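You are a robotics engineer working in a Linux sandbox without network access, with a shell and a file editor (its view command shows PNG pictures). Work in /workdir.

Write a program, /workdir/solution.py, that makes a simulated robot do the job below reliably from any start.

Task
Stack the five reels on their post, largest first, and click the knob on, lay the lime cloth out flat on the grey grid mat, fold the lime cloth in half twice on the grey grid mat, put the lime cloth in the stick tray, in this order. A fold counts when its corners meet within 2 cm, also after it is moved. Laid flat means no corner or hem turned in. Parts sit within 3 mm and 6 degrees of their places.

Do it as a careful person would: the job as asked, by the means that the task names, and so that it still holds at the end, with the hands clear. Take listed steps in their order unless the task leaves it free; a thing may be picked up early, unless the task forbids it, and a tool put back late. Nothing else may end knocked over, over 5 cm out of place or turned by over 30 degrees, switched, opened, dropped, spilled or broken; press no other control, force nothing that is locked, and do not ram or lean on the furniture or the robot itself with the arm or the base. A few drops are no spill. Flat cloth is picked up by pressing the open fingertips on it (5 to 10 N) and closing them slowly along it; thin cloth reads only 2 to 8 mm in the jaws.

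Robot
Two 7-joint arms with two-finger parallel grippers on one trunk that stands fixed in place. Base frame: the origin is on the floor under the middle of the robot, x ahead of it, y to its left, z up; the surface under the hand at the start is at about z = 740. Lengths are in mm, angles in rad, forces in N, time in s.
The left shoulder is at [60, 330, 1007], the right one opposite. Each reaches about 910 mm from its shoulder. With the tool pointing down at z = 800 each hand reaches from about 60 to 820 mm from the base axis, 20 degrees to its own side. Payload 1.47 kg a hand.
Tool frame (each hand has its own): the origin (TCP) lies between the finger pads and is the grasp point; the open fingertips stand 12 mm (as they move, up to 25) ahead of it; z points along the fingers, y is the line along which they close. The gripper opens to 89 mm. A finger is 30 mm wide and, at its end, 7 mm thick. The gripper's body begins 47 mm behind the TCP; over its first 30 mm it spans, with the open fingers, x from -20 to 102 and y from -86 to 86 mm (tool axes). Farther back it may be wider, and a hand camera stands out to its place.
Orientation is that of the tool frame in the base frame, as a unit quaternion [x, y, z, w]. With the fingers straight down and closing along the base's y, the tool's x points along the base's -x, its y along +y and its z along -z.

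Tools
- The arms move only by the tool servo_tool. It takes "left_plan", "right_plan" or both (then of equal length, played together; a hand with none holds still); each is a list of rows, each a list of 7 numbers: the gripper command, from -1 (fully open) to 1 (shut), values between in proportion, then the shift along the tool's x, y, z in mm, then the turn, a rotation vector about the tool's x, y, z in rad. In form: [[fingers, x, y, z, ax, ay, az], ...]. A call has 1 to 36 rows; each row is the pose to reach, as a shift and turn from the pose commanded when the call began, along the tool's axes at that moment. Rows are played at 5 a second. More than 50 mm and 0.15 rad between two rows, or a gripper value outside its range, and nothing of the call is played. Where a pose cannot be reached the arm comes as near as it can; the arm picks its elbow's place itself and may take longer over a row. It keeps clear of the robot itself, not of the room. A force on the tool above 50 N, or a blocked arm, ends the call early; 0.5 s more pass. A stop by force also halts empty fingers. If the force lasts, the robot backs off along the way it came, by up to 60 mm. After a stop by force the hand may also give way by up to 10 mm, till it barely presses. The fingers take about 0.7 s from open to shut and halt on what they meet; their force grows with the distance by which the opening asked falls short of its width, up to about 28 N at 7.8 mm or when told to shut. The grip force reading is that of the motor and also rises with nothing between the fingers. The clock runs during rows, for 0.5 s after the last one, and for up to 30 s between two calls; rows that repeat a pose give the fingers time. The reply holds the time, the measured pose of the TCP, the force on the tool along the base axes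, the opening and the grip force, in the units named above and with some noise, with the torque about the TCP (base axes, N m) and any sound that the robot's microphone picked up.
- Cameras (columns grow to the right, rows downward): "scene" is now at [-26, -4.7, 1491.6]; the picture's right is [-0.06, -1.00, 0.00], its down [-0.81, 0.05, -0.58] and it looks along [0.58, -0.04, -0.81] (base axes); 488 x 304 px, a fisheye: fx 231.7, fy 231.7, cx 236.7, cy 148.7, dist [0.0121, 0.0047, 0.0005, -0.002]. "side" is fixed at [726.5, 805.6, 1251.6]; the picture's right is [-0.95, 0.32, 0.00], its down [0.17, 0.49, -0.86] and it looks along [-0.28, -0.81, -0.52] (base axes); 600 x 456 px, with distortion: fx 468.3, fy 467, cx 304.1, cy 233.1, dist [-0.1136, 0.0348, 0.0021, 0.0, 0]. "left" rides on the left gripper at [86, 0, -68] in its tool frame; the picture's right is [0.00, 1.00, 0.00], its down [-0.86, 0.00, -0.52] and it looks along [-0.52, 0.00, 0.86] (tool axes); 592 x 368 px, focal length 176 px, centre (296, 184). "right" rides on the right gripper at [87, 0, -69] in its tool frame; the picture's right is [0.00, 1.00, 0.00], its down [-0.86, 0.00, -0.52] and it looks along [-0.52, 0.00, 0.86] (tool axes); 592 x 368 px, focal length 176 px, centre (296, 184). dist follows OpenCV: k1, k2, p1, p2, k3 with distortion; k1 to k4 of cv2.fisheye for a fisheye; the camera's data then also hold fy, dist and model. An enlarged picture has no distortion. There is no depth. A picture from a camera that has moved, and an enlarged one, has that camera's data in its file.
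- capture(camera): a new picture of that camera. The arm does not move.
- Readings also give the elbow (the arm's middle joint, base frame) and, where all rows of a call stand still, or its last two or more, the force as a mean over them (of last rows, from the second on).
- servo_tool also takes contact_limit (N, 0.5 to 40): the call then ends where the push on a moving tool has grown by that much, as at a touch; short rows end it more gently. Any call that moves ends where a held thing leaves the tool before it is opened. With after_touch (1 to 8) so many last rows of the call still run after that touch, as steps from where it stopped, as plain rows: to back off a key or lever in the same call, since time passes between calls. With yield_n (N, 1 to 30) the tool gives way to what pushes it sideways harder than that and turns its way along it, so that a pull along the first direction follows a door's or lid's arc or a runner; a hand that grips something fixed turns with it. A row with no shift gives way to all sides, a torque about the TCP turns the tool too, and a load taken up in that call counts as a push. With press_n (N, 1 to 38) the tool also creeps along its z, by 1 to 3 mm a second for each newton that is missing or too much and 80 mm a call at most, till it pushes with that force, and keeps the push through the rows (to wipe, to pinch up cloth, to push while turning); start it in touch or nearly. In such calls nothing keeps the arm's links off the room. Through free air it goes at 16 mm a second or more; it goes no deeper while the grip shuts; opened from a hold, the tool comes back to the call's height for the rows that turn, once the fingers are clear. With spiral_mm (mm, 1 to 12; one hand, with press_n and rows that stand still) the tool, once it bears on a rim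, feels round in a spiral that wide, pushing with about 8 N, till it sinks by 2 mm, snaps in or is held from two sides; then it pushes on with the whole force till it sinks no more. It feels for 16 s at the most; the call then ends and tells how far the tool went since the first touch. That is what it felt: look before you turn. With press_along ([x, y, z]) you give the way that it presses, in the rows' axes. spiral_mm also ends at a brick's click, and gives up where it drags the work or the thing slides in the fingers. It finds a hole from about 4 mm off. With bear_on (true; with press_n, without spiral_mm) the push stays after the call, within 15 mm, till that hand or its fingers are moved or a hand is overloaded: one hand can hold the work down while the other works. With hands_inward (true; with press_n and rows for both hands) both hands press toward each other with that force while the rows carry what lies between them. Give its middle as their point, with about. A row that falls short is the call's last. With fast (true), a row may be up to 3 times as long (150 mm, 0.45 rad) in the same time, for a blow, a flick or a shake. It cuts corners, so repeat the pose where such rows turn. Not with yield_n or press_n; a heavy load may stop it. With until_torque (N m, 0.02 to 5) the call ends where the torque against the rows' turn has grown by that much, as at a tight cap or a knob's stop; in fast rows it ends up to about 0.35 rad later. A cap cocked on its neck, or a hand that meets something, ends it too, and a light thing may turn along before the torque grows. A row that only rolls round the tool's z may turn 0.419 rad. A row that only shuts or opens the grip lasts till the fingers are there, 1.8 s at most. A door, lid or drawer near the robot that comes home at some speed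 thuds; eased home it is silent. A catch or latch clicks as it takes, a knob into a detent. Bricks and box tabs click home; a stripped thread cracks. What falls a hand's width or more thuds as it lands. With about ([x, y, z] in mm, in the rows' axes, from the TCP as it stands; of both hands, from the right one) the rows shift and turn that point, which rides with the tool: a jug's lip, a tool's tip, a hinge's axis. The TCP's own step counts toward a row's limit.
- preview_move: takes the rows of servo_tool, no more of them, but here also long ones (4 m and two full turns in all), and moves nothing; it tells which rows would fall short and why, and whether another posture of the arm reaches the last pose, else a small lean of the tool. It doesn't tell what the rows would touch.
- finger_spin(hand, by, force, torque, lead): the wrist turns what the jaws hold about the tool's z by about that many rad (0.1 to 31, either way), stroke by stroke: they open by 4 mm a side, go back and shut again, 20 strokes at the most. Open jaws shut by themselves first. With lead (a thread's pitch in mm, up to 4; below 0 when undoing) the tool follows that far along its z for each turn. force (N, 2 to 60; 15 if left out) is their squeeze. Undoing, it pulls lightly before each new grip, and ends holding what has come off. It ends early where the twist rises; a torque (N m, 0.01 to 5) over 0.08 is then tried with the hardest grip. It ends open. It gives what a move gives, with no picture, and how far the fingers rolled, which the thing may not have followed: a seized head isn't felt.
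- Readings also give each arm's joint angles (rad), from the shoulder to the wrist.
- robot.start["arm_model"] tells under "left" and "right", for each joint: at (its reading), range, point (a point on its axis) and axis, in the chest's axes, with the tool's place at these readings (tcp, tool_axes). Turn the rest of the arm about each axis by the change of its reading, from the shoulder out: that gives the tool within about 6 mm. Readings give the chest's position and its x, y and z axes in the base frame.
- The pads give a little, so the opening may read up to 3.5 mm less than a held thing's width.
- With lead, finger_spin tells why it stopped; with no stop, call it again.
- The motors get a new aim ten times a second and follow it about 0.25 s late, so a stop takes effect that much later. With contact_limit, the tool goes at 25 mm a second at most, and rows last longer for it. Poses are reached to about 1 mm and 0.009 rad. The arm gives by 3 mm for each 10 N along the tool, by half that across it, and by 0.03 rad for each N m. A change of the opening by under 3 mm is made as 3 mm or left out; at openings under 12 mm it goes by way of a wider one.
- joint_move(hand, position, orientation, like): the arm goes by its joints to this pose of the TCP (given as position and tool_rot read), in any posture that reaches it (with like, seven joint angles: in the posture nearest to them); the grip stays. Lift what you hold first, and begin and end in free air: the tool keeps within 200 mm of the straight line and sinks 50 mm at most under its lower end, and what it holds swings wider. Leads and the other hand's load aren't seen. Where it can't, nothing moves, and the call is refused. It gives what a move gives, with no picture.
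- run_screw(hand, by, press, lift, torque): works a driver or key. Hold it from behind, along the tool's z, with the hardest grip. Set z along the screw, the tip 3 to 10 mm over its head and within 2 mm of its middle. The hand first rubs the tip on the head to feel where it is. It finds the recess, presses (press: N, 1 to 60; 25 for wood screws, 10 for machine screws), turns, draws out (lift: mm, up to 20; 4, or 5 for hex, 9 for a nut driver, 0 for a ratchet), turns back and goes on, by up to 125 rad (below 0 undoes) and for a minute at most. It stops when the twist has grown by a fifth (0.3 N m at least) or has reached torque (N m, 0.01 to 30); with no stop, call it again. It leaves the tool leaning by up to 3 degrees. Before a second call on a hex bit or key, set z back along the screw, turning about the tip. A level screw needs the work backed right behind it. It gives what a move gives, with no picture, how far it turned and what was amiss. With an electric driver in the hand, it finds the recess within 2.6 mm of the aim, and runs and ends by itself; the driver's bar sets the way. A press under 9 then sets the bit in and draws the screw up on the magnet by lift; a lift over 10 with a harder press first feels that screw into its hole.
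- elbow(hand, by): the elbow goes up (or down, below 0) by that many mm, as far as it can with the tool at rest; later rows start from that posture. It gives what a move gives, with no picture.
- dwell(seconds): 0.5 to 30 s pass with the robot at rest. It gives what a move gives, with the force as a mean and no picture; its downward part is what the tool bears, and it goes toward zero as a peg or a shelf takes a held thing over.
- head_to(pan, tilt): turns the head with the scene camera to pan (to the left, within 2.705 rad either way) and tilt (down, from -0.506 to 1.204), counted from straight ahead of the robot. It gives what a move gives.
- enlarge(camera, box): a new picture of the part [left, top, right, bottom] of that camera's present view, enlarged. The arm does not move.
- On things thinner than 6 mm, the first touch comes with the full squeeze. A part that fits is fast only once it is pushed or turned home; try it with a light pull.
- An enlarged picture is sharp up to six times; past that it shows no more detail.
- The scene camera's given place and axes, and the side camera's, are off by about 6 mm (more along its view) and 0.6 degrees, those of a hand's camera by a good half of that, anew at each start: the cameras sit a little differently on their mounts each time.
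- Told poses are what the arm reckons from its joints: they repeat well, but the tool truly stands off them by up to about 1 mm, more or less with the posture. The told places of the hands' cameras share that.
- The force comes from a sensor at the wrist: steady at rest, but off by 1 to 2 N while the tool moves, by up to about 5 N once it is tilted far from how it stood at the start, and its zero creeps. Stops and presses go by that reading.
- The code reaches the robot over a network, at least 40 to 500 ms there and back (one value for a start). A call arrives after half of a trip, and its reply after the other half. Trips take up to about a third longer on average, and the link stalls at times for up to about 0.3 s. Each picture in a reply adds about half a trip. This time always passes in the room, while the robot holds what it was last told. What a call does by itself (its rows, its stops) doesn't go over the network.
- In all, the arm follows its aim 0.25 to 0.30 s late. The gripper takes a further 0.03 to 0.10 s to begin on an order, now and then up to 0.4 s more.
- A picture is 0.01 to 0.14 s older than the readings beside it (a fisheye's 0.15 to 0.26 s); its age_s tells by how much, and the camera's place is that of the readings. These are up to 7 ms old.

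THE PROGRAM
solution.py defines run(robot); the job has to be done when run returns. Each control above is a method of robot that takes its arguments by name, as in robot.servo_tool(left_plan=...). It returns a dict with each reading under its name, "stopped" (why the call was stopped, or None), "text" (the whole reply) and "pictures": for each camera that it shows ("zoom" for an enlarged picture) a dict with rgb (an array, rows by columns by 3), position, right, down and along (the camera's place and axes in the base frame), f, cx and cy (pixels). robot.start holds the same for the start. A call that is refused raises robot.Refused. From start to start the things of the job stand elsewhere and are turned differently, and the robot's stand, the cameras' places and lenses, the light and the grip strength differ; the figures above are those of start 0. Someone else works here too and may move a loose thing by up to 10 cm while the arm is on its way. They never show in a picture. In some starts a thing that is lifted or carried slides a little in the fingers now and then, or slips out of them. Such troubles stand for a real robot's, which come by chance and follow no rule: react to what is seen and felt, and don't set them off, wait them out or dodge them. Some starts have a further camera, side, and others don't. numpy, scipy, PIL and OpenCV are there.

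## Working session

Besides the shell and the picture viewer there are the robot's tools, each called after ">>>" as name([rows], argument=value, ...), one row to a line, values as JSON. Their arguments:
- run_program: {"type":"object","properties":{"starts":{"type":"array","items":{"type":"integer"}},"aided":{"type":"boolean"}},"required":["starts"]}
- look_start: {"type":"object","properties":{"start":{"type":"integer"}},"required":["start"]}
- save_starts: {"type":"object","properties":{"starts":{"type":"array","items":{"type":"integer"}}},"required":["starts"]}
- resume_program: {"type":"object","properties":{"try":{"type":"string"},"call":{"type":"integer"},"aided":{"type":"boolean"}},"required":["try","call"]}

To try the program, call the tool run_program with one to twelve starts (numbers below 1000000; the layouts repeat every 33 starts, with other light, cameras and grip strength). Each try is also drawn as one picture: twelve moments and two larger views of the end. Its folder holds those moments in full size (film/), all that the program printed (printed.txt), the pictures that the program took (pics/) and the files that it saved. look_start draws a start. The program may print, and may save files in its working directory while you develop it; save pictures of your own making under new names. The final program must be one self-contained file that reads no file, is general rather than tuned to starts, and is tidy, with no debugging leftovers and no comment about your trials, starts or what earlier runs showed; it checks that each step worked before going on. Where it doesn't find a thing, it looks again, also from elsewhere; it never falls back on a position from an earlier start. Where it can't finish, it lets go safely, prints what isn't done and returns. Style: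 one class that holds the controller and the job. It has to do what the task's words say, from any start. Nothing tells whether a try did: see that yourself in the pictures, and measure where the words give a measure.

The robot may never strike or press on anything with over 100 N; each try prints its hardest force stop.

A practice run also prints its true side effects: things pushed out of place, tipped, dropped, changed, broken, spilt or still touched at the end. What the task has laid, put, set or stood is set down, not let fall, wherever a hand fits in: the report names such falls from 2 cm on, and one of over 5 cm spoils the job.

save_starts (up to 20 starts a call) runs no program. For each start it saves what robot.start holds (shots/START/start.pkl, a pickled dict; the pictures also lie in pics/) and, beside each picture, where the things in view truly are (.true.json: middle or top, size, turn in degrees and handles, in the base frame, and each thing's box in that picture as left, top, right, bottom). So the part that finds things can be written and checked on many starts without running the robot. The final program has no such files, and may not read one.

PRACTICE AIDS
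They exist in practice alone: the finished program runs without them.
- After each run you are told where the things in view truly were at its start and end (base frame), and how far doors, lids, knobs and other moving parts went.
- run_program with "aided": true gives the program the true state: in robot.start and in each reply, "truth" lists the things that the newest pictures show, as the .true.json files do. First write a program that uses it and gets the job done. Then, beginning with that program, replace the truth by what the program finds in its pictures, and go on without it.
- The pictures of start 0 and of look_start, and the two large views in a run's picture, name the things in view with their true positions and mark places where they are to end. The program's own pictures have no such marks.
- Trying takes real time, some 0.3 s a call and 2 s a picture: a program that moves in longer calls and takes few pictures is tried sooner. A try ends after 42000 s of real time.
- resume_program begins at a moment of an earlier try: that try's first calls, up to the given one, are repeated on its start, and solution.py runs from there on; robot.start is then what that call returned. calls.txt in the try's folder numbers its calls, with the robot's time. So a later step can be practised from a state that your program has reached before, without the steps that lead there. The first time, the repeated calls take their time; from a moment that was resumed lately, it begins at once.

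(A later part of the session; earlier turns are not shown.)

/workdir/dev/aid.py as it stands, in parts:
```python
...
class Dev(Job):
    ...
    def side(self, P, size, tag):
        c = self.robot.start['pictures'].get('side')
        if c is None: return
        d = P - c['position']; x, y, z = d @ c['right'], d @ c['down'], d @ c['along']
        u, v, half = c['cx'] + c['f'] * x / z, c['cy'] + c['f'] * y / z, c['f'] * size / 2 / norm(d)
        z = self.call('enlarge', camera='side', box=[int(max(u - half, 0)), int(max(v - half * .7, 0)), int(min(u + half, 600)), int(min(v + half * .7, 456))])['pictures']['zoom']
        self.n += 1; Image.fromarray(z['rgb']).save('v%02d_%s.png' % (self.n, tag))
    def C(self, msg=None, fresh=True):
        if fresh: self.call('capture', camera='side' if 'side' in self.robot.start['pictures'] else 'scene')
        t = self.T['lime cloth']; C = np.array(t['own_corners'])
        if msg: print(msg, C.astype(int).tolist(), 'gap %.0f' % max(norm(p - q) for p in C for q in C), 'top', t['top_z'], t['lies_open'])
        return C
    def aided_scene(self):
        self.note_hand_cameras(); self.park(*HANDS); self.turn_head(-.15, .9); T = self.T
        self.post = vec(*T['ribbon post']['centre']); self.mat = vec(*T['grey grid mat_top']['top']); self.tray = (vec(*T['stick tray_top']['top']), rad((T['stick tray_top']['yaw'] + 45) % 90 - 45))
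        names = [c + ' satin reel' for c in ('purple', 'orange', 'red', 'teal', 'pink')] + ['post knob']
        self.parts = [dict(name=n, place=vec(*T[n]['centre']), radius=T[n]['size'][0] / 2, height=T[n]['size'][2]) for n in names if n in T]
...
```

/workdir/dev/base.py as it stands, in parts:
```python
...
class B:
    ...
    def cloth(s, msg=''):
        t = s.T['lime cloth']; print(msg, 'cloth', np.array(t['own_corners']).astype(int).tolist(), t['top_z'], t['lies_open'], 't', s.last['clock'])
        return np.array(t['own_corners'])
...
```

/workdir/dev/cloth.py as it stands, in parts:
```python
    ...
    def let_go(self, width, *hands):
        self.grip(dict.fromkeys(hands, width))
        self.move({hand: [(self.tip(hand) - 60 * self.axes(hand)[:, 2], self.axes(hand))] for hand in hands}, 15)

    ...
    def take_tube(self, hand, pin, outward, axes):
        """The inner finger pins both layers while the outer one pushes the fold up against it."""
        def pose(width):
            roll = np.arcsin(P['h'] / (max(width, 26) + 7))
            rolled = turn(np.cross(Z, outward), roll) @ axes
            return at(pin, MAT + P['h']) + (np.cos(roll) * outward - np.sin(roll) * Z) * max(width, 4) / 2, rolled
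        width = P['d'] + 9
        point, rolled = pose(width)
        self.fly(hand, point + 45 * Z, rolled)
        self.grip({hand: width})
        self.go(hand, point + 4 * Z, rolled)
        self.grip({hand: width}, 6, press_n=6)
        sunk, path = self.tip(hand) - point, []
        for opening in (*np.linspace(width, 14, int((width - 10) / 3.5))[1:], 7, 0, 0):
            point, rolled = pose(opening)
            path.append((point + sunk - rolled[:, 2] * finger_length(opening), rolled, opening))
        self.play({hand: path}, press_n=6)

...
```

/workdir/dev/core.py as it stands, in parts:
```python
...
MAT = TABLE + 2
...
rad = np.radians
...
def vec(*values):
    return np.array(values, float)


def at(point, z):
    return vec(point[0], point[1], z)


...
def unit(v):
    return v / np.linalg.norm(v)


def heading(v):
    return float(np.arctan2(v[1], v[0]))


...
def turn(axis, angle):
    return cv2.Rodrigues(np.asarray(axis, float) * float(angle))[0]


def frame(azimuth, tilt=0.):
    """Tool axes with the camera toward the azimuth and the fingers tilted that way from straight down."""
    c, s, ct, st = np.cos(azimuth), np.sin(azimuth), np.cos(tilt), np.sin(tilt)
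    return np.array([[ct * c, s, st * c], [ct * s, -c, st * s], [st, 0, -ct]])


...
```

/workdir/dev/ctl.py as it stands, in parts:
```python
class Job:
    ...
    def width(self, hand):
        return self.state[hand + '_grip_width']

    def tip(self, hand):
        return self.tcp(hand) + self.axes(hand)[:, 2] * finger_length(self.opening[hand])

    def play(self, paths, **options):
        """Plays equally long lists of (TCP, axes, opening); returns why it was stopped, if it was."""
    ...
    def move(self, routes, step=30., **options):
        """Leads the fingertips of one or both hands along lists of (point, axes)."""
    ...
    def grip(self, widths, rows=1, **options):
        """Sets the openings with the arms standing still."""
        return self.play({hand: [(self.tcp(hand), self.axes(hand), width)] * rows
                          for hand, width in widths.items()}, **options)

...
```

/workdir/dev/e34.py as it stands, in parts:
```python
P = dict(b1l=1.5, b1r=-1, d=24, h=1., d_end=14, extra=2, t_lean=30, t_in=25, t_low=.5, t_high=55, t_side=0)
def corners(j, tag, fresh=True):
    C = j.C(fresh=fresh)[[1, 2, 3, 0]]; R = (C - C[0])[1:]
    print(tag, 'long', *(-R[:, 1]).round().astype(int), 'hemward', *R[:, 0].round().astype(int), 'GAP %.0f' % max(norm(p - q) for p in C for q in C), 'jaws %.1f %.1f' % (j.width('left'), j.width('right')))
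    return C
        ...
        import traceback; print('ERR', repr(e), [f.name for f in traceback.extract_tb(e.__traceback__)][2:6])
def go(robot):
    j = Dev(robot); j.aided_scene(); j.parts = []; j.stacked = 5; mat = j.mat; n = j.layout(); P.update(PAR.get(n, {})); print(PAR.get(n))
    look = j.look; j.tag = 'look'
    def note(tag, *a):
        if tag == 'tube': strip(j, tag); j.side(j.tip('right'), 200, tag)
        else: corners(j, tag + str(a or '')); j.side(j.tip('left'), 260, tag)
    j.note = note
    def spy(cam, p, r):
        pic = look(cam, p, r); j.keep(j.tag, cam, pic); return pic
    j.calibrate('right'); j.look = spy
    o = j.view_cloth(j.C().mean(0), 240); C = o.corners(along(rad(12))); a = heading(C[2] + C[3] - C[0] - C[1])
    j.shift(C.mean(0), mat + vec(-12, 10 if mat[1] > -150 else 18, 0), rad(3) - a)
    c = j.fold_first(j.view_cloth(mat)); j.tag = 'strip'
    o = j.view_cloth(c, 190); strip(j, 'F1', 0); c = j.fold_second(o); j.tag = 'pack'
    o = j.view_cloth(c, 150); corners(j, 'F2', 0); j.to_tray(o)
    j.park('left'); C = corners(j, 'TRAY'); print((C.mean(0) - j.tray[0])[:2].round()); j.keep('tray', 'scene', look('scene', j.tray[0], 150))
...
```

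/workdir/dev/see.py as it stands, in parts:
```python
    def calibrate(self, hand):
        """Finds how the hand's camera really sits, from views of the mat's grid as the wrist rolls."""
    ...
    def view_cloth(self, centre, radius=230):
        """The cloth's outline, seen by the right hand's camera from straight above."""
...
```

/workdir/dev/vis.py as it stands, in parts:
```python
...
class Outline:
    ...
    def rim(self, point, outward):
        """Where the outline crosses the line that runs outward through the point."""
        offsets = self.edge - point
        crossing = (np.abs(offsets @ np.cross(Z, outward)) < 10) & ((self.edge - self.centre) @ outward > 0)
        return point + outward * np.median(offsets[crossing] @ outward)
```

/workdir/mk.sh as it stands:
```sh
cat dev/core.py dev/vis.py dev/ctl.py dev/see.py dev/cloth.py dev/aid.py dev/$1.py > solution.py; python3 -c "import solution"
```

View /workdir/pics/m.png

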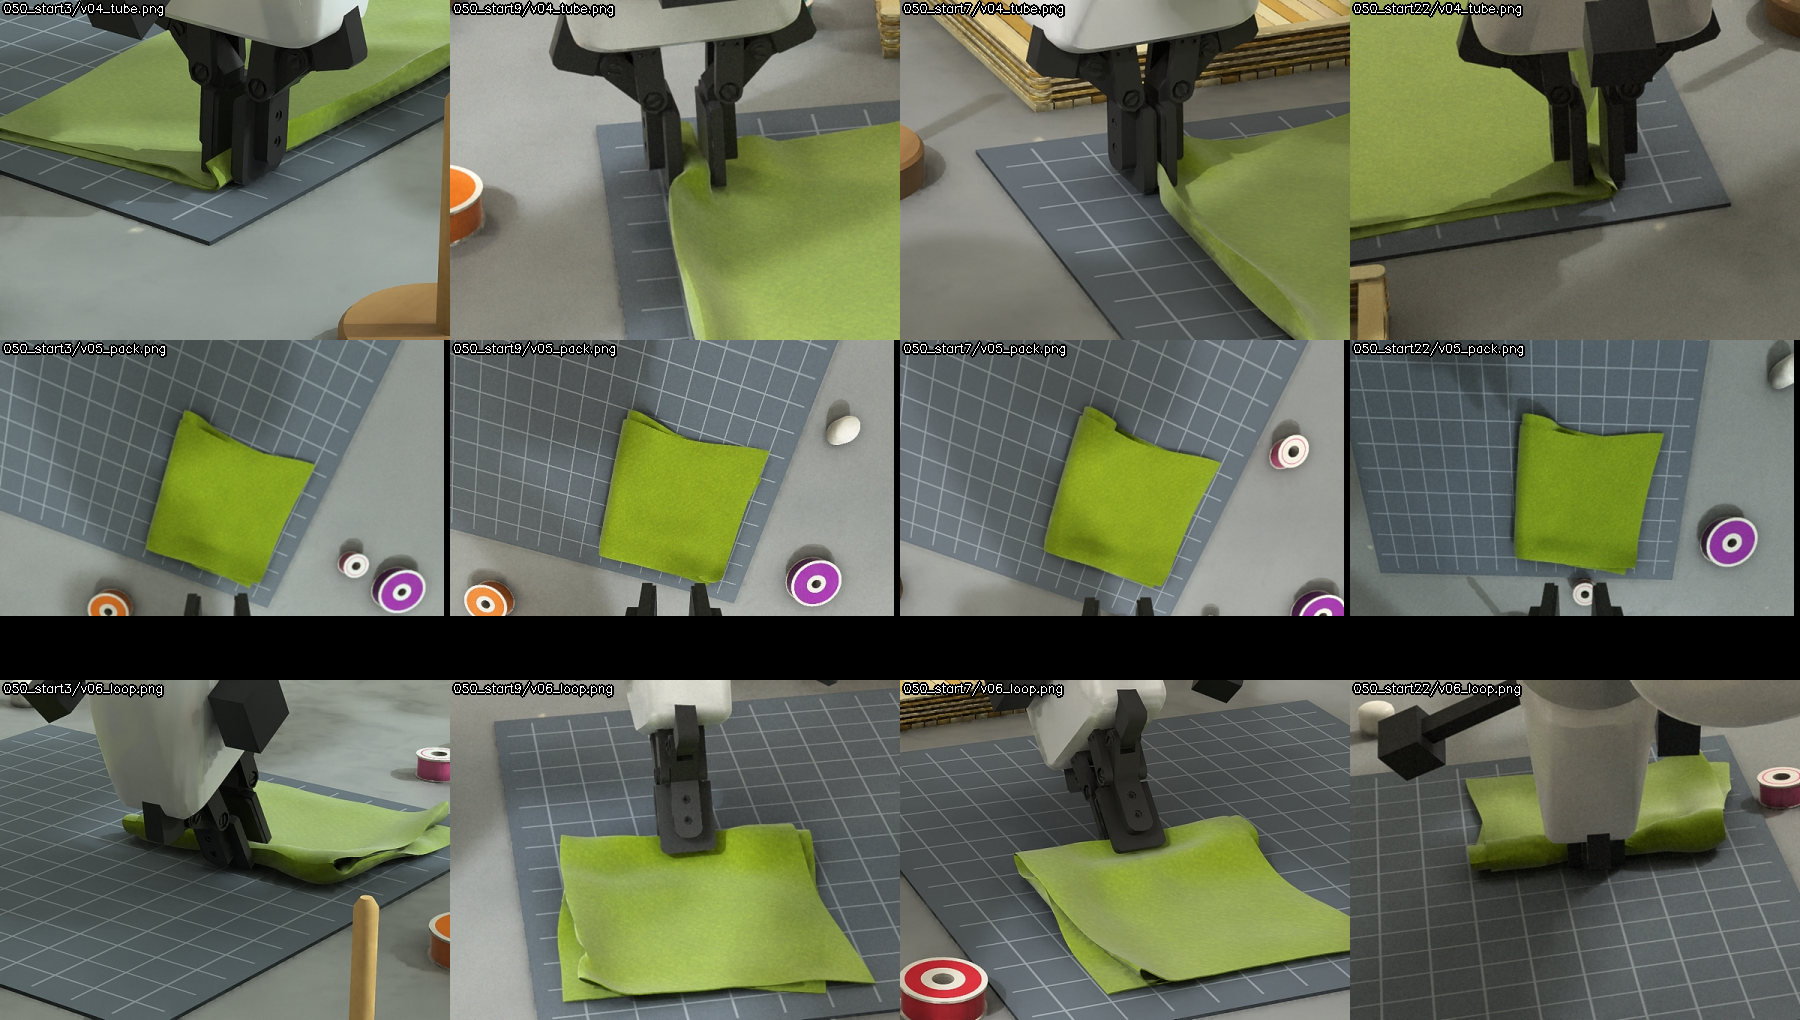

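```bash
cd /workdir
python3 - <<'E'
s=open('/workdir/dev/cloth.py').read()
s=s.replace("return at(pin, MAT + P['h']) + (np.cos(roll)","return at(pin - P['slide'] * outward * min(1, (P['d'] + 9 - width) / P['d']), MAT + P['h']) + (np.cos(roll)")
s=s.replace("self.grip({hand: width}, 6, press_n=6)","self.grip({hand: width}, 6, press_n=P['f'])").replace("self.play({hand: path}, press_n=6)","self.play({hand: path}, press_n=P['f'])")
open('/workdir/dev/cloth.py','w').write(s)
s=open('/workdir/dev/e34.py').read().replace("P = dict(","P = dict(slide=0, f=6, ")
open('/workdir/dev/e34.py','w').write(s)
head=s[:s.index("def go(robot):")]
open('/workdir/dev/e35.py','w').write(head+'''def go(robot):
    j = Dev(robot); j.aided_scene(); j.parts = []; j.stacked = 5; mat = j.mat; hand = 'right'
    j.calibrate(hand)
    for k, V in enumerate(VARS):
        P.update(zip(('d', 'h', 'slide', 'f', 'lean'), V)); side = 1 - 2 * (k % 2)
        o = j.view_cloth(j.C(fresh=k == 0).mean(0) - 75 * X, 190); nl, nr, fr, fl = o.corners(X); left = unit(nl - nr); ahead = np.cross(left, Z); out = side * left
        def state(): C = j.C(); a, b = (C[3], C[0]) if side > 0 else (C[2], C[1]); return vec((a - b) @ ahead, (a - b) @ out, a @ ahead)
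        s0 = state(); pin = o.rim(o.rim((nl if side > 0 else nr) + 20 * ahead, out) - 26 * out, -ahead) + P['d'] * ahead
        j.take_tube(hand, pin, -ahead, frame(heading(out))); w0 = j.width(hand); s1 = state(); j.side(j.tip(hand), 120, 'tube')
        R = frame(heading(out)); Rl = turn(left, -rad(P['lean'])) @ R
        j.move({hand: [(at(pin, MAT + 30), R), (at(pin + 25 * ahead, MAT + 55), R), (at(pin + 15 * ahead, MAT + 35), Rl), (at(pin - 18 * ahead, MAT + 9), Rl)]}, 12)
        w1 = j.width(hand); j.let_go(18, hand); s2 = state()
        print(V, 'LR'[k % 2], 'was', s0[:2].round(), 'shut', (s1 - s0).round(), 'end', (s2 - s0 + vec(0, 0, 18)).round(), 'jaws %.1f %.1f' % (w0, w1))
VARS = [(16, 1, 0, 6, 25), (24, 1, 7, 6, 25), (24, 2.5, 0, 6, 25), (24, 1.5, 0, 10, 25), (20, 1, 12, 4, 25), (32, 1.5, 0, 6, 25), (24, 1, 0, 6, 50), (12, 1, 0, 6, 25)]
''')
E
sh mk.sh e35
```

```text
(no output)
```

>>> resume_program(try="050_start3", call=55, aided=true)

```text
start 3: the program ran to its end; ended at 298 s after 141 calls; force stops 0; side effects: none; picture: runs/051_start3/film.png
truly, at the start (base frame, mm): ribbon post middle [318.0, 161.0, 794.0], turned -91.0 degrees; purple satin reel middle [535.0, -385.0, 748.0], turned 10.0 degrees; orange satin reel middle [374.0, -50.0, 748.0], turned -8.0 degrees; red satin reel middle [377.0, -178.0, 748.0], turned 31.0 degrees; teal satin reel middle [489.0, 247.0, 748.0], turned -4.0 degrees; pink satin reel middle [544.0, -313.0, 748.0], turned 133.0 degrees; post knob middle [877.0, -278.0, 750.0], turned -115.0 degrees; lime cloth middle [628.0, -20.0, 742.0], its own corners [[460.0, 125.0, 743.0], [483.0, -177.0, 743.0], [786.0, -159.0, 743.0], [763.0, 142.0, 745.0]], 100% lying open; grey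 grid mat top [635.0, -55.0, 742.0], turned 90.0 degrees; stick tray top [666.0, 278.0, 744.0], turned -92.0 degrees; stick tray middle [666.0, 278.0, 752.0], turned -92.0 degrees
truly, at the end (base frame, mm): ribbon post middle [318.0, 161.0, 794.0], turned -91.0 degrees; purple satin reel middle [535.0, -385.0, 748.0], turned 10.0 degrees; orange satin reel middle [374.0, -50.0, 748.0], turned -8.0 degrees; red satin reel middle [377.0, -178.0, 748.0], turned 31.0 degrees; teal satin reel middle [489.0, 247.0, 748.0], turned -4.0 degrees; pink satin reel middle [544.0, -313.0, 748.0], turned 133.0 degrees; post knob middle [877.0, -278.0, 750.0], turned -115.0 degrees; lime cloth middle [490.0, -45.0, 745.0], its own corners [[542.0, 131.0, 743.0], [604.0, -166.0, 743.0], [569.0, -186.0, 743.0], [488.0, 93.0, 746.0]], 54% lying open; grey grid mat top [635.0, -55.0, 742.0], turned 90.0 degrees; stick tray top [666.0, 278.0, 744.0], turned -92.0 degrees; red tape gun middle [466.0, 594.0, 769.0], turned 10.0 degrees; brown shipping carton back bottom flap middle [408.0, 820.0, 752.0], turned to 0.0 degrees (shut 90.0, open 0.0)
truly, parts that move: brown shipping carton right bottom flap turns from 90 (shut) to 0 (open) degrees: -0 at the start, -0 to -0 on the way, -0 at the end; brown shipping carton back bottom flap turns from 90 (shut) to 0 (open) degrees: 0 at the start, 0 to 0 on the way, 0 at the end
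(16, 1, 0, 6, 25) L was [-3. -5.] shut [-1.  0. -2.] end [-6.  0. -5.] jaws 2.0 2.0
(24, 1, 7, 6, 25) R was [-1.  3.] shut [ 0. -1.  3.] end [-23.   9.   4.] jaws 1.6 1.6
(24, 2.5, 0, 6, 25) L was [ -6. -12.] shut [-16.   2. -10.] end [-35.   1. -20.] jaws 2.0 2.0
(24, 1.5, 0, 10, 25) R was [-24.   8.] shut [-1.  1.  4.] end [-6.  1. 10.] jaws 2.0 2.0
(20, 1, 12, 4, 25) L was [-39. -14.] shut [ 5. -0. 16.] end [-10.  -7.  -7.] jaws 2.8 2.0
(32, 1.5, 0, 6, 25) R was [-29.   9.] shut [-0.  1.  3.] end [-13.   5.   6.] jaws 10.8 10.8
(24, 1, 0, 6, 50) L was [-46. -20.] shut [-6. -1. -7.] end [-14. -10.  -7.] jaws 2.0 2.0
(12, 1, 0, 6, 25) R was [-40.  15.] shut [ 2. -1. -0.] end [ 2. -1. 18.] jaws 0.0 0.0
```

```bash
cd /workdir && ls && ls dev && wc -l dev/*.py | tail -50 && cat dev/core.py
```

```text
dev
devonly.py
lay.py
mk.sh
mont.py
pics
runs
shots
solution.py
start0
summ.py
aid.py
base.py
cloth.py
cloth_v1.py
cloth_v2.py
core.py
ctl.py
e1.py
e10.py
e11.py
e12.py
e13.py
e14.py
e15.py
e16.py
e17.py
e18.py
e19.py
e2.py
e20.py
e21.py
e22.py
e23.py
e24.py
e25.py
e26.py
e27.py
e28.py
e29.py
e3.py
e30.py
e31.py
e32.py
e33.py
e34.py
e35.py
e4.py
e5.py
e6.py
e7.py
e8.py
e9.py
flat.py
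rect.py
see.py
t.py
vis.py
    49 dev/aid.py
   196 dev/base.py
   168 dev/cloth.py
   163 dev/cloth_v1.py
   194 dev/cloth_v2.py
   126 dev/core.py
   209 dev/ctl.py
    37 dev/e1.py
    25 dev/e10.py
     9 dev/e11.py
    30 dev/e12.py
    20 dev/e13.py
    41 dev/e14.py
    18 dev/e15.py
    34 dev/e16.py
    24 dev/e17.py
    16 dev/e18.py
    36 dev/e19.py
    26 dev/e2.py
    25 dev/e20.py
    85 dev/e21.py
    55 dev/e22.py
    46 dev/e23.py
    41 dev/e24.py
    38 dev/e25.py
    38 dev/e26.py
    77 dev/e27.py
   102 dev/e28.py
    92 dev/e29.py
    25 dev/e3.py
    97 dev/e30.py
    92 dev/e31.py
   115 dev/e32.py
    42 dev/e33.py
    29 dev/e34.py
    26 dev/e35.py
     9 dev/e4.py
    24 dev/e5.py
    32 dev/e6.py
    18 dev/e7.py
    27 dev/e8.py
    20 dev/e9.py
     9 dev/flat.py
    29 dev/rect.py
    55 dev/see.py
    11 dev/t.py
    77 dev/vis.py
  2757 total
"""Stack the reels, click the knob on, fold the lime cloth twice and put it in the tray."""
from itertools import combinations, product

import cv2
import numpy as np
from scipy import ndimage
from scipy.optimize import least_squares
from scipy.spatial.transform import Rotation

HANDS = ('left', 'right')
SHOULDER = {'left': np.array([60., 330., 1007.]), 'right': np.array([60., -330., 1007.])}
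X, Y, Z = np.eye(3)
TABLE = 740.
MAT = TABLE + 2
MAT_SIDE, TRAY_SIDE, CLOTH_SIDE = 372., 230., 302.
REEL_HEIGHT, KNOB_HEIGHT, KNOB_RADIUS = 16., 20., 12.
BASE_RADIUS, BASE_TOP, ROD_TOP = 40., TABLE + 16, TABLE + 108
TRAVEL = ROD_TOP + 70
OPEN = 89.
WRIST, ARM_REACH = 247., 638.
rad = np.radians


class Failed(Exception):
    """A step could not be done."""


def vec(*values):
    return np.array(values, float)


def at(point, z):
    return vec(point[0], point[1], z)


def norm(v):
    return float(np.linalg.norm(v))


def unit(v):
    return v / np.linalg.norm(v)


def heading(v):
    return float(np.arctan2(v[1], v[0]))


def along(angle):
    return vec(np.cos(angle), np.sin(angle), 0)


def wrap(angle):
    return (angle + np.pi) % (2 * np.pi) - np.pi


def turn(axis, angle):
    return cv2.Rodrigues(np.asarray(axis, float) * float(angle))[0]


def frame(azimuth, tilt=0.):
    """Tool axes with the camera toward the azimuth and the fingers tilted that way from straight down."""
    c, s, ct, st = np.cos(azimuth), np.sin(azimuth), np.cos(tilt), np.sin(tilt)
    return np.array([[ct * c, s, st * c], [ct * s, -c, st * s], [st, 0, -ct]])


def finger_length(width):
    """How far the fingertips stand ahead of the TCP at this opening."""
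    return float(np.sqrt(55 ** 2 - (width / 2 - 9.035) ** 2) - 30.04)


def stretch(hand, tcp, axes):
    """Distance that the arm has to span for this pose."""
    wrist = tcp - WRIST * axes[:, 2] - SHOULDER[hand]
    ahead = wrist @ axes[:, 2]
    return float(np.hypot(ahead, norm(wrist - ahead * axes[:, 2]) - 76))


def hand_spheres(width):
    """The gripper, its camera and the wrist as spheres (x, y, z, radius) in the tool frame."""
    tip, half = finger_length(width), width / 2
    spheres = [(86, 0, -68, 20), (65, 0, -100, 10), (-35, 0, -100, 22)]
    spheres += [(0, 0, z, 50) for z in (-125, -165, -205, -245)]
    for side in (-1, 1):
        spheres += [(x, side * (half + 4), tip - 4, 5) for x in (-11, 0, 11)]
        spheres += [(x, side * (half + 7), tip - back, 8) for x in (-8, 8) for back in (16, 30, 44)]
        spheres += [(0, side * (half + 24), -45, 18), (0, side * 12, -70, 22), (0, side * 32, -85, 26)]
    return np.array(spheres, float)


def forward_kinematics(model, joints):
    """Tool pose, joint axes and points on them, in the chest's frame."""
    rotation, shift, axes, points = np.eye(3), np.zeros(3), [], []
    for axis, point, change in zip(np.array(model['axis']), np.array(model['point']), joints - model['at']):
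        axes.append(rotation @ axis)
        points.append(rotation @ point + shift)
        step = turn(unit(axis), change)
        shift = rotation @ (point - step @ point) + shift
        rotation = rotation @ step
    return rotation @ model['tcp'] + shift, rotation @ np.array(model['tool_axes']).T, np.array(axes), np.array(points)


def project(picture, points):
    """Pixel columns and rows of base-frame points."""
    local = (np.asarray(points, float) - picture['position']) @ picture['axes']
    x, y, z = local[..., 0], local[..., 1], local[..., 2]
    if picture.get('model') == 'fisheye':
        radius = np.hypot(x, y) + 1e-9
        angle = np.arctan2(radius, z)
        scale = angle * np.polyval([*picture['dist'][::-1], 1], angle ** 2) / radius
    else:
        scale = 1 / np.maximum(z, 1e-3)
    return picture['cx'] + picture['f'] * x * scale, picture['cy'] + picture['f'] * y * scale


def onto_plane(origin, points, z):
    """Where the rays from the origin through the points meet the height z."""
    rays = np.asarray(points, float) - origin
    return origin + rays * ((z - origin[2]) / rays[..., 2])[..., None]


def sample(picture, points):
    """Colours at a two-dimensional array of base-frame points; NaN outside the picture."""
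    u, v = project(picture, points)
    return cv2.remap(picture['rgb'].astype(np.float32), u.astype(np.float32), v.astype(np.float32),
                     cv2.INTER_LINEAR, borderValue=(np.nan,) * 3)
```

```bash
cd /workdir && cat dev/ctl.py && cat dev/see.py
```

```text
class Job:
    def __init__(self, robot):
        self.robot = robot
        self.state = robot.start
        self.model = robot.start['arm_model']
        self.chest = np.array(robot.start['chest position'])
        self.opening = {hand: OPEN for hand in HANDS}
        self.mount = {hand: np.zeros(6) for hand in HANDS}
        self.parked = set()
        self.post = self.mat = self.tray = None
        self.parts = []
        self.clutter = []
        self.stacked = 0

    # ---- arms

    def call(self, name, **arguments):
        reply = getattr(self.robot, name)(**arguments)
        if 'left_position' in reply:
            self.state = reply
        return reply

    def tcp(self, hand):
        return np.array(self.state[hand + '_position'], float)

    def axes(self, hand):
        return Rotation.from_quat(self.state[hand + '_tool_rot']).as_matrix()

    def width(self, hand):
        return self.state[hand + '_grip_width']

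    def tip(self, hand):
        return self.tcp(hand) + self.axes(hand)[:, 2] * finger_length(self.opening[hand])

    def play(self, paths, **options):
        """Plays equally long lists of (TCP, axes, opening); returns why it was stopped, if it was."""
        self.parked -= set(paths)
        for first in range(0, len(next(iter(paths.values()))), 36):
            plans = {}
            for hand, path in paths.items():
                origin, axes, rows = self.tcp(hand), self.axes(hand), path[first:first + 36]
                plans[hand + '_plan'] = [
                    [float(np.clip(1 - 2 * width / OPEN, -1, 1)), *((point - origin) @ axes).tolist(),
                     *Rotation.from_matrix(axes.T @ goal).as_rotvec().tolist()] for point, goal, width in rows]
                self.opening[hand] = rows[-1][2]
            stopped = self.call('servo_tool', **plans, **options)['stopped']
            if stopped:
                return stopped
        return None

    def move(self, routes, step=30., **options):
        """Leads the fingertips of one or both hands along lists of (point, axes)."""
        now = {hand: (self.tip(hand), self.axes(hand)) for hand in routes}
        paths = {hand: [] for hand in routes}
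        for goals in zip(*routes.values()):
            goals = dict(zip(routes, goals))
            turns = {hand: Rotation.from_matrix(now[hand][1].T @ goals[hand][1]).as_rotvec() for hand in routes}
            count = 1 + int(max(max(norm(goals[h][0] - now[h][0]) / step, norm(turns[h]) / .11) for h in routes))
            for hand, path in paths.items():
                width = self.opening[hand]
                for share in np.arange(1, count + 1) / count:
                    axes = now[hand][1] @ turn(turns[hand], share)
                    point = now[hand][0] + (goals[hand][0] - now[hand][0]) * share
                    path.append((point - axes[:, 2] * finger_length(width), axes, width))
            now = goals
        return self.play(paths, **options)

    def go(self, hand, point, axes=None, step=30., **options):
        return self.move({hand: [(point, self.axes(hand) if axes is None else axes)]}, step, **options)

    def grip(self, widths, rows=1, **options):
        """Sets the openings with the arms standing still."""
        return self.play({hand: [(self.tcp(hand), self.axes(hand), width)] * rows
                          for hand, width in widths.items()}, **options)

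    def posture(self, hand, point, axes):
        """Joint angles with the elbow up that put the fingertips at the point, or None."""
        tcp = point - axes[:, 2] * finger_length(self.opening[hand])
        if stretch(hand, tcp, axes) > ARM_REACH:
            return None
        model, side = self.model[hand], 1 if hand == 'right' else -1
        outward = heading(tcp - WRIST * axes[:, 2] - SHOULDER[hand])
        roll = wrap(outward - np.arctan2(axes[0, 1], -axes[1, 1]))
        joints = vec(side * outward, .4, 0, 1.8, 0, .9 if axes[2, 2] < -.45 else -.4, side * roll)
        low, high = np.array(model['range']).T + [[.08], [-.08]]
        low[3] = .45
        for _ in range(40):
            place, rotation, joint_axes, points = forward_kinematics(model, joints)
            error = np.r_[(tcp - self.chest - place) / 300, Rotation.from_matrix(axes @ rotation.T).as_rotvec()]
            if norm(error) < 2e-3:
                return joints
            jacobian = np.vstack([np.cross(joint_axes, place - points).T / 300, joint_axes.T])
            jacobian[:, 2] = 0
            change = jacobian.T @ np.linalg.solve(jacobian @ jacobian.T + 1e-3 * np.eye(6), error)
            joints = np.clip(joints + change * min(1, .4 / np.abs(change).max()), low, high)
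        return None

    def within_reach(self, hand, point, axes):
        """The point, drawn toward the shoulder as far as the arm's length asks for."""
        inward = unit(at(SHOULDER[hand] - point, 0))
        while stretch(hand, point - axes[:, 2] * finger_length(self.opening[hand]), axes) > ARM_REACH - 4:
            point = point + 3 * inward
        return point

    def rise(self, *hands):
        """Lifts the hands to where they pass over everything."""
        routes = {}
        for hand in hands:
            tip, axes = self.tip(hand), self.axes(hand)
            if tip[2] < TRAVEL - 15:
                routes[hand] = [(self.within_reach(hand, at(tip, z), axes), axes)
                                for z in (min(tip[2] + 45, TRAVEL), TRAVEL)]
        if routes:
            self.move(routes)

    def fly(self, hand, point, axes):
        """Goes over everything to the point and arrives in a known posture."""
        self.rise(hand)
        self.parked.discard(hand)
        above, inward = at(point, max(point[2], TRAVEL)), unit(at(SHOULDER[hand] - point, 0))
        for back in (0, 60, 130, 200):
            via = self.within_reach(hand, above + back * (inward + Z / 4), axes)
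            joints = self.posture(hand, via, axes)
            if joints is None:
                continue
            try:
                self.call('joint_move', hand=hand, like=joints.tolist(),
                          position=(via - axes[:, 2] * finger_length(self.opening[hand])).tolist(),
                          orientation=Rotation.from_matrix(axes).as_quat().tolist())
            except self.robot.Refused:
                continue
            if back or point[2] < TRAVEL:
                self.move({hand: [(self.within_reach(hand, goal, axes), axes) for goal in (above, point)]})
            return
        raise Failed('the %s arm finds no way to a pose' % hand)

    def park(self, *hands):
        """Takes the hands to the sides, out of each other's way and out of the head's view."""
        self.rise(*hands)
        for hand in set(hands) - self.parked:
            outward = rad(65 if hand == 'left' else -65)
            self.fly(hand, at(SHOULDER[hand] + 330 * along(outward), 1040), frame(outward))
            self.parked.add(hand)

    def use(self, hand):
        self.park(*(other for other in HANDS if other != hand))

    def obstacles(self, skip=None):
        """Everything that stands on the table as upright cylinders (x, y, radius, top)."""
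        cylinders = [(*part['place'][:2], part['radius'], TABLE + part['height'])
                     for part in self.parts if part is not skip]
        if skip is not self.post:
            cylinders += [(*self.post[:2], BASE_RADIUS, BASE_TOP), (*self.post[:2], KNOB_RADIUS, ROD_TOP + 12),
                          (*self.post[:2], 29, BASE_TOP + self.stacked * REEL_HEIGHT)]
        centre, yaw = self.tray
        for side in yaw + np.arange(4) * np.pi / 2:
            for offset in np.linspace(-110, 110, 19):
                cylinders.append((*(centre + 110 * along(side) + offset * along(side + np.pi / 2))[:2], 7, TABLE + 24))
        return np.array(cylinders + self.clutter)

    def clearance(self, point, axes, width, cylinders):
        """Least distance from the hand, with its fingertips at the point, to the cylinders and the wall."""
        spheres = hand_spheres(width)
        centres = point + (spheres[:, :3] - Z * finger_length(width)) @ axes.T
        beside = np.linalg.norm(centres[:, None, :2] - cylinders[:, :2], axis=2) - cylinders[:, 2]
        above = centres[:, None, 2] - cylinders[:, 3]
        gaps = np.hypot(np.maximum(beside, 0), np.maximum(above, 0)) - spheres[:, 3:]
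        return min(gaps.min(), (self.mat[0] + 305 - centres[:, 0] - spheres[:, 3]).min())

    # ---- cameras

    def corrected(self, camera, picture):
        """The picture with its axes as a matrix and, for a hand's camera, with the calibrated mount."""
        picture = dict(picture, position=np.array(picture['position'], float),
                       axes=np.array([picture['right'], picture['down'], picture['along']], float).T)
        if camera in HANDS:
            tool, mount = self.axes(camera), self.mount[camera]
            picture['position'] += tool @ mount[:3]
            picture['axes'] = turn(tool @ mount[3:], 1) @ picture['axes']
        return picture

    def look(self, camera, point, radius):
        """An enlarged picture of the disc with this radius round the point."""
        if camera == 'scene':
            view = self.head_view
        else:
            view, tool = dict(self.hand_view[camera]), self.axes(camera)
            view.update(position=self.tcp(camera) + tool @ view['position'], axes=tool @ view['axes'])
        u, v = project(view, [point + radius * along(angle) for angle in np.arange(12) * np.pi / 6])
        rows, columns = view['rgb'].shape[:2]
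        box = np.clip([u.min(), v.min(), u.max(), v.max()], 0, [columns - 12, rows - 12, columns, rows])
        box[2:] = np.maximum(box[2:], box[:2] + 12)
        reply = self.call('enlarge', camera=camera, box=[int(round(edge)) for edge in box])
        return self.corrected(camera, reply['pictures']['zoom'])

    def note_hand_cameras(self):
        """Keeps where each hand's camera is told to sit in its tool frame."""
        self.hand_view = {}
        for hand in HANDS:
            view, tool = self.corrected(hand, self.call('capture', camera=hand)['pictures'][hand]), self.axes(hand)
            self.hand_view[hand] = dict(view, position=(view['position'] - self.tcp(hand)) @ tool,
                                        axes=tool.T @ view['axes'])

    def turn_head(self, pan, tilt):
        self.call('head_to', pan=pan, tilt=tilt)
        self.call('dwell', seconds=.5)
        self.head_view = self.corrected('scene', self.call('capture', camera='scene')['pictures']['scene'])


    def calibrate(self, hand):
        """Finds how the hand's camera really sits, from views of the mat's grid as the wrist rolls."""
        self.use(hand)
        self.grip({hand: OPEN})
        spot = self.mat + vec(-140, 140 if hand == 'left' else -140, 0)
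        outward, views = heading(spot - SHOULDER[hand]), []
        for height, roll, aside in ((135, -1.4, 0), (135, 0, -60), (135, 0, 60), (135, 1.4, 0), (260, 1.4, -50), (260, -1.4, 50)):
            axes = frame(outward + roll)
            point = self.within_reach(hand, at(spot, MAT + height) + aside * along(outward + np.pi / 2), axes)
            (self.go if views else self.fly)(hand, point, axes)
            picture = self.look(hand, spot, 150)
            colours, places = top_view(picture, spot, 150, MAT, 1.5)
            clear = ndimage.binary_erosion(colours.max(2) > .5 * np.nanmedian(colours), iterations=18)
            views.append((picture['position'], self.axes(hand), relief(colours), clear))
        on_mat, matches = np.abs(places - self.mat).max(2) < MAT_SIDE / 2 - 6, []
        for first, second in combinations(views, 2):
            starts = cv2.goodFeaturesToTrack(first[2], 150, .15, 12, mask=np.uint8(on_mat & first[3] & second[3]))
            if starts is not None:
                flow = dict(nextPts=None, winSize=(25, 25), maxLevel=2)
                ends = cv2.calcOpticalFlowPyrLK(first[2], second[2], starts, **flow)[0]
                back = cv2.calcOpticalFlowPyrLK(second[2], first[2], ends, **flow)[0]
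                good = (np.abs(back - starts).max((1, 2)) < .5) & (np.abs(ends - starts).max((1, 2)) < 24)
                matches.append([(*view[:2], places[0, 0] + pixels[good, 0] @ np.array([Y, X]) / 1.5)
                                for view, pixels in ((first, starts), (second, ends))])

        def misfit(mount, scale):
            def place(position, tool, points):
                origin = position + tool @ mount[:3]
                return onto_plane(origin, origin + (points - position) @ turn(tool @ mount[3:], 1).T, MAT)
            gaps = np.concatenate([(place(*a) - place(*b))[:, :2] for a, b in matches])
            gaps /= np.sqrt(1 + (gaps ** 2).sum(1, keepdims=True) / scale ** 2)
            return np.r_[mount / np.repeat([6, .01], 3), gaps.ravel()]

        mount = np.zeros(6)
        for scale in (10, 2, .6):
            fit = least_squares(misfit, mount, x_scale=np.repeat([1, .003], 3), args=(scale,))
            mount = fit.x
        self.mount[hand] += mount
        return len(fit.fun) // 2, np.median(np.abs(fit.fun))

    def view_cloth(self, centre, radius=230):
        """The cloth's outline, seen by the right hand's camera from straight above."""
        hand = 'right'
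        self.use(hand)
        for _ in range(3):
            outward = heading(centre - SHOULDER[hand])
            axes = frame(outward, rad(15))
            self.fly(hand, at(centre, MAT + 1.75 * radius - 105) - 55 * along(outward), axes)
            picture = self.look(hand, at(centre, MAT), radius)
            outline = Outline(*top_view(picture, centre, radius + 40, MAT + 1))
            if outline.whole:
                return outline
            centre, radius = outline.centre, max(radius + 30, 230)
        raise Failed('the cloth is not wholly in view')
```

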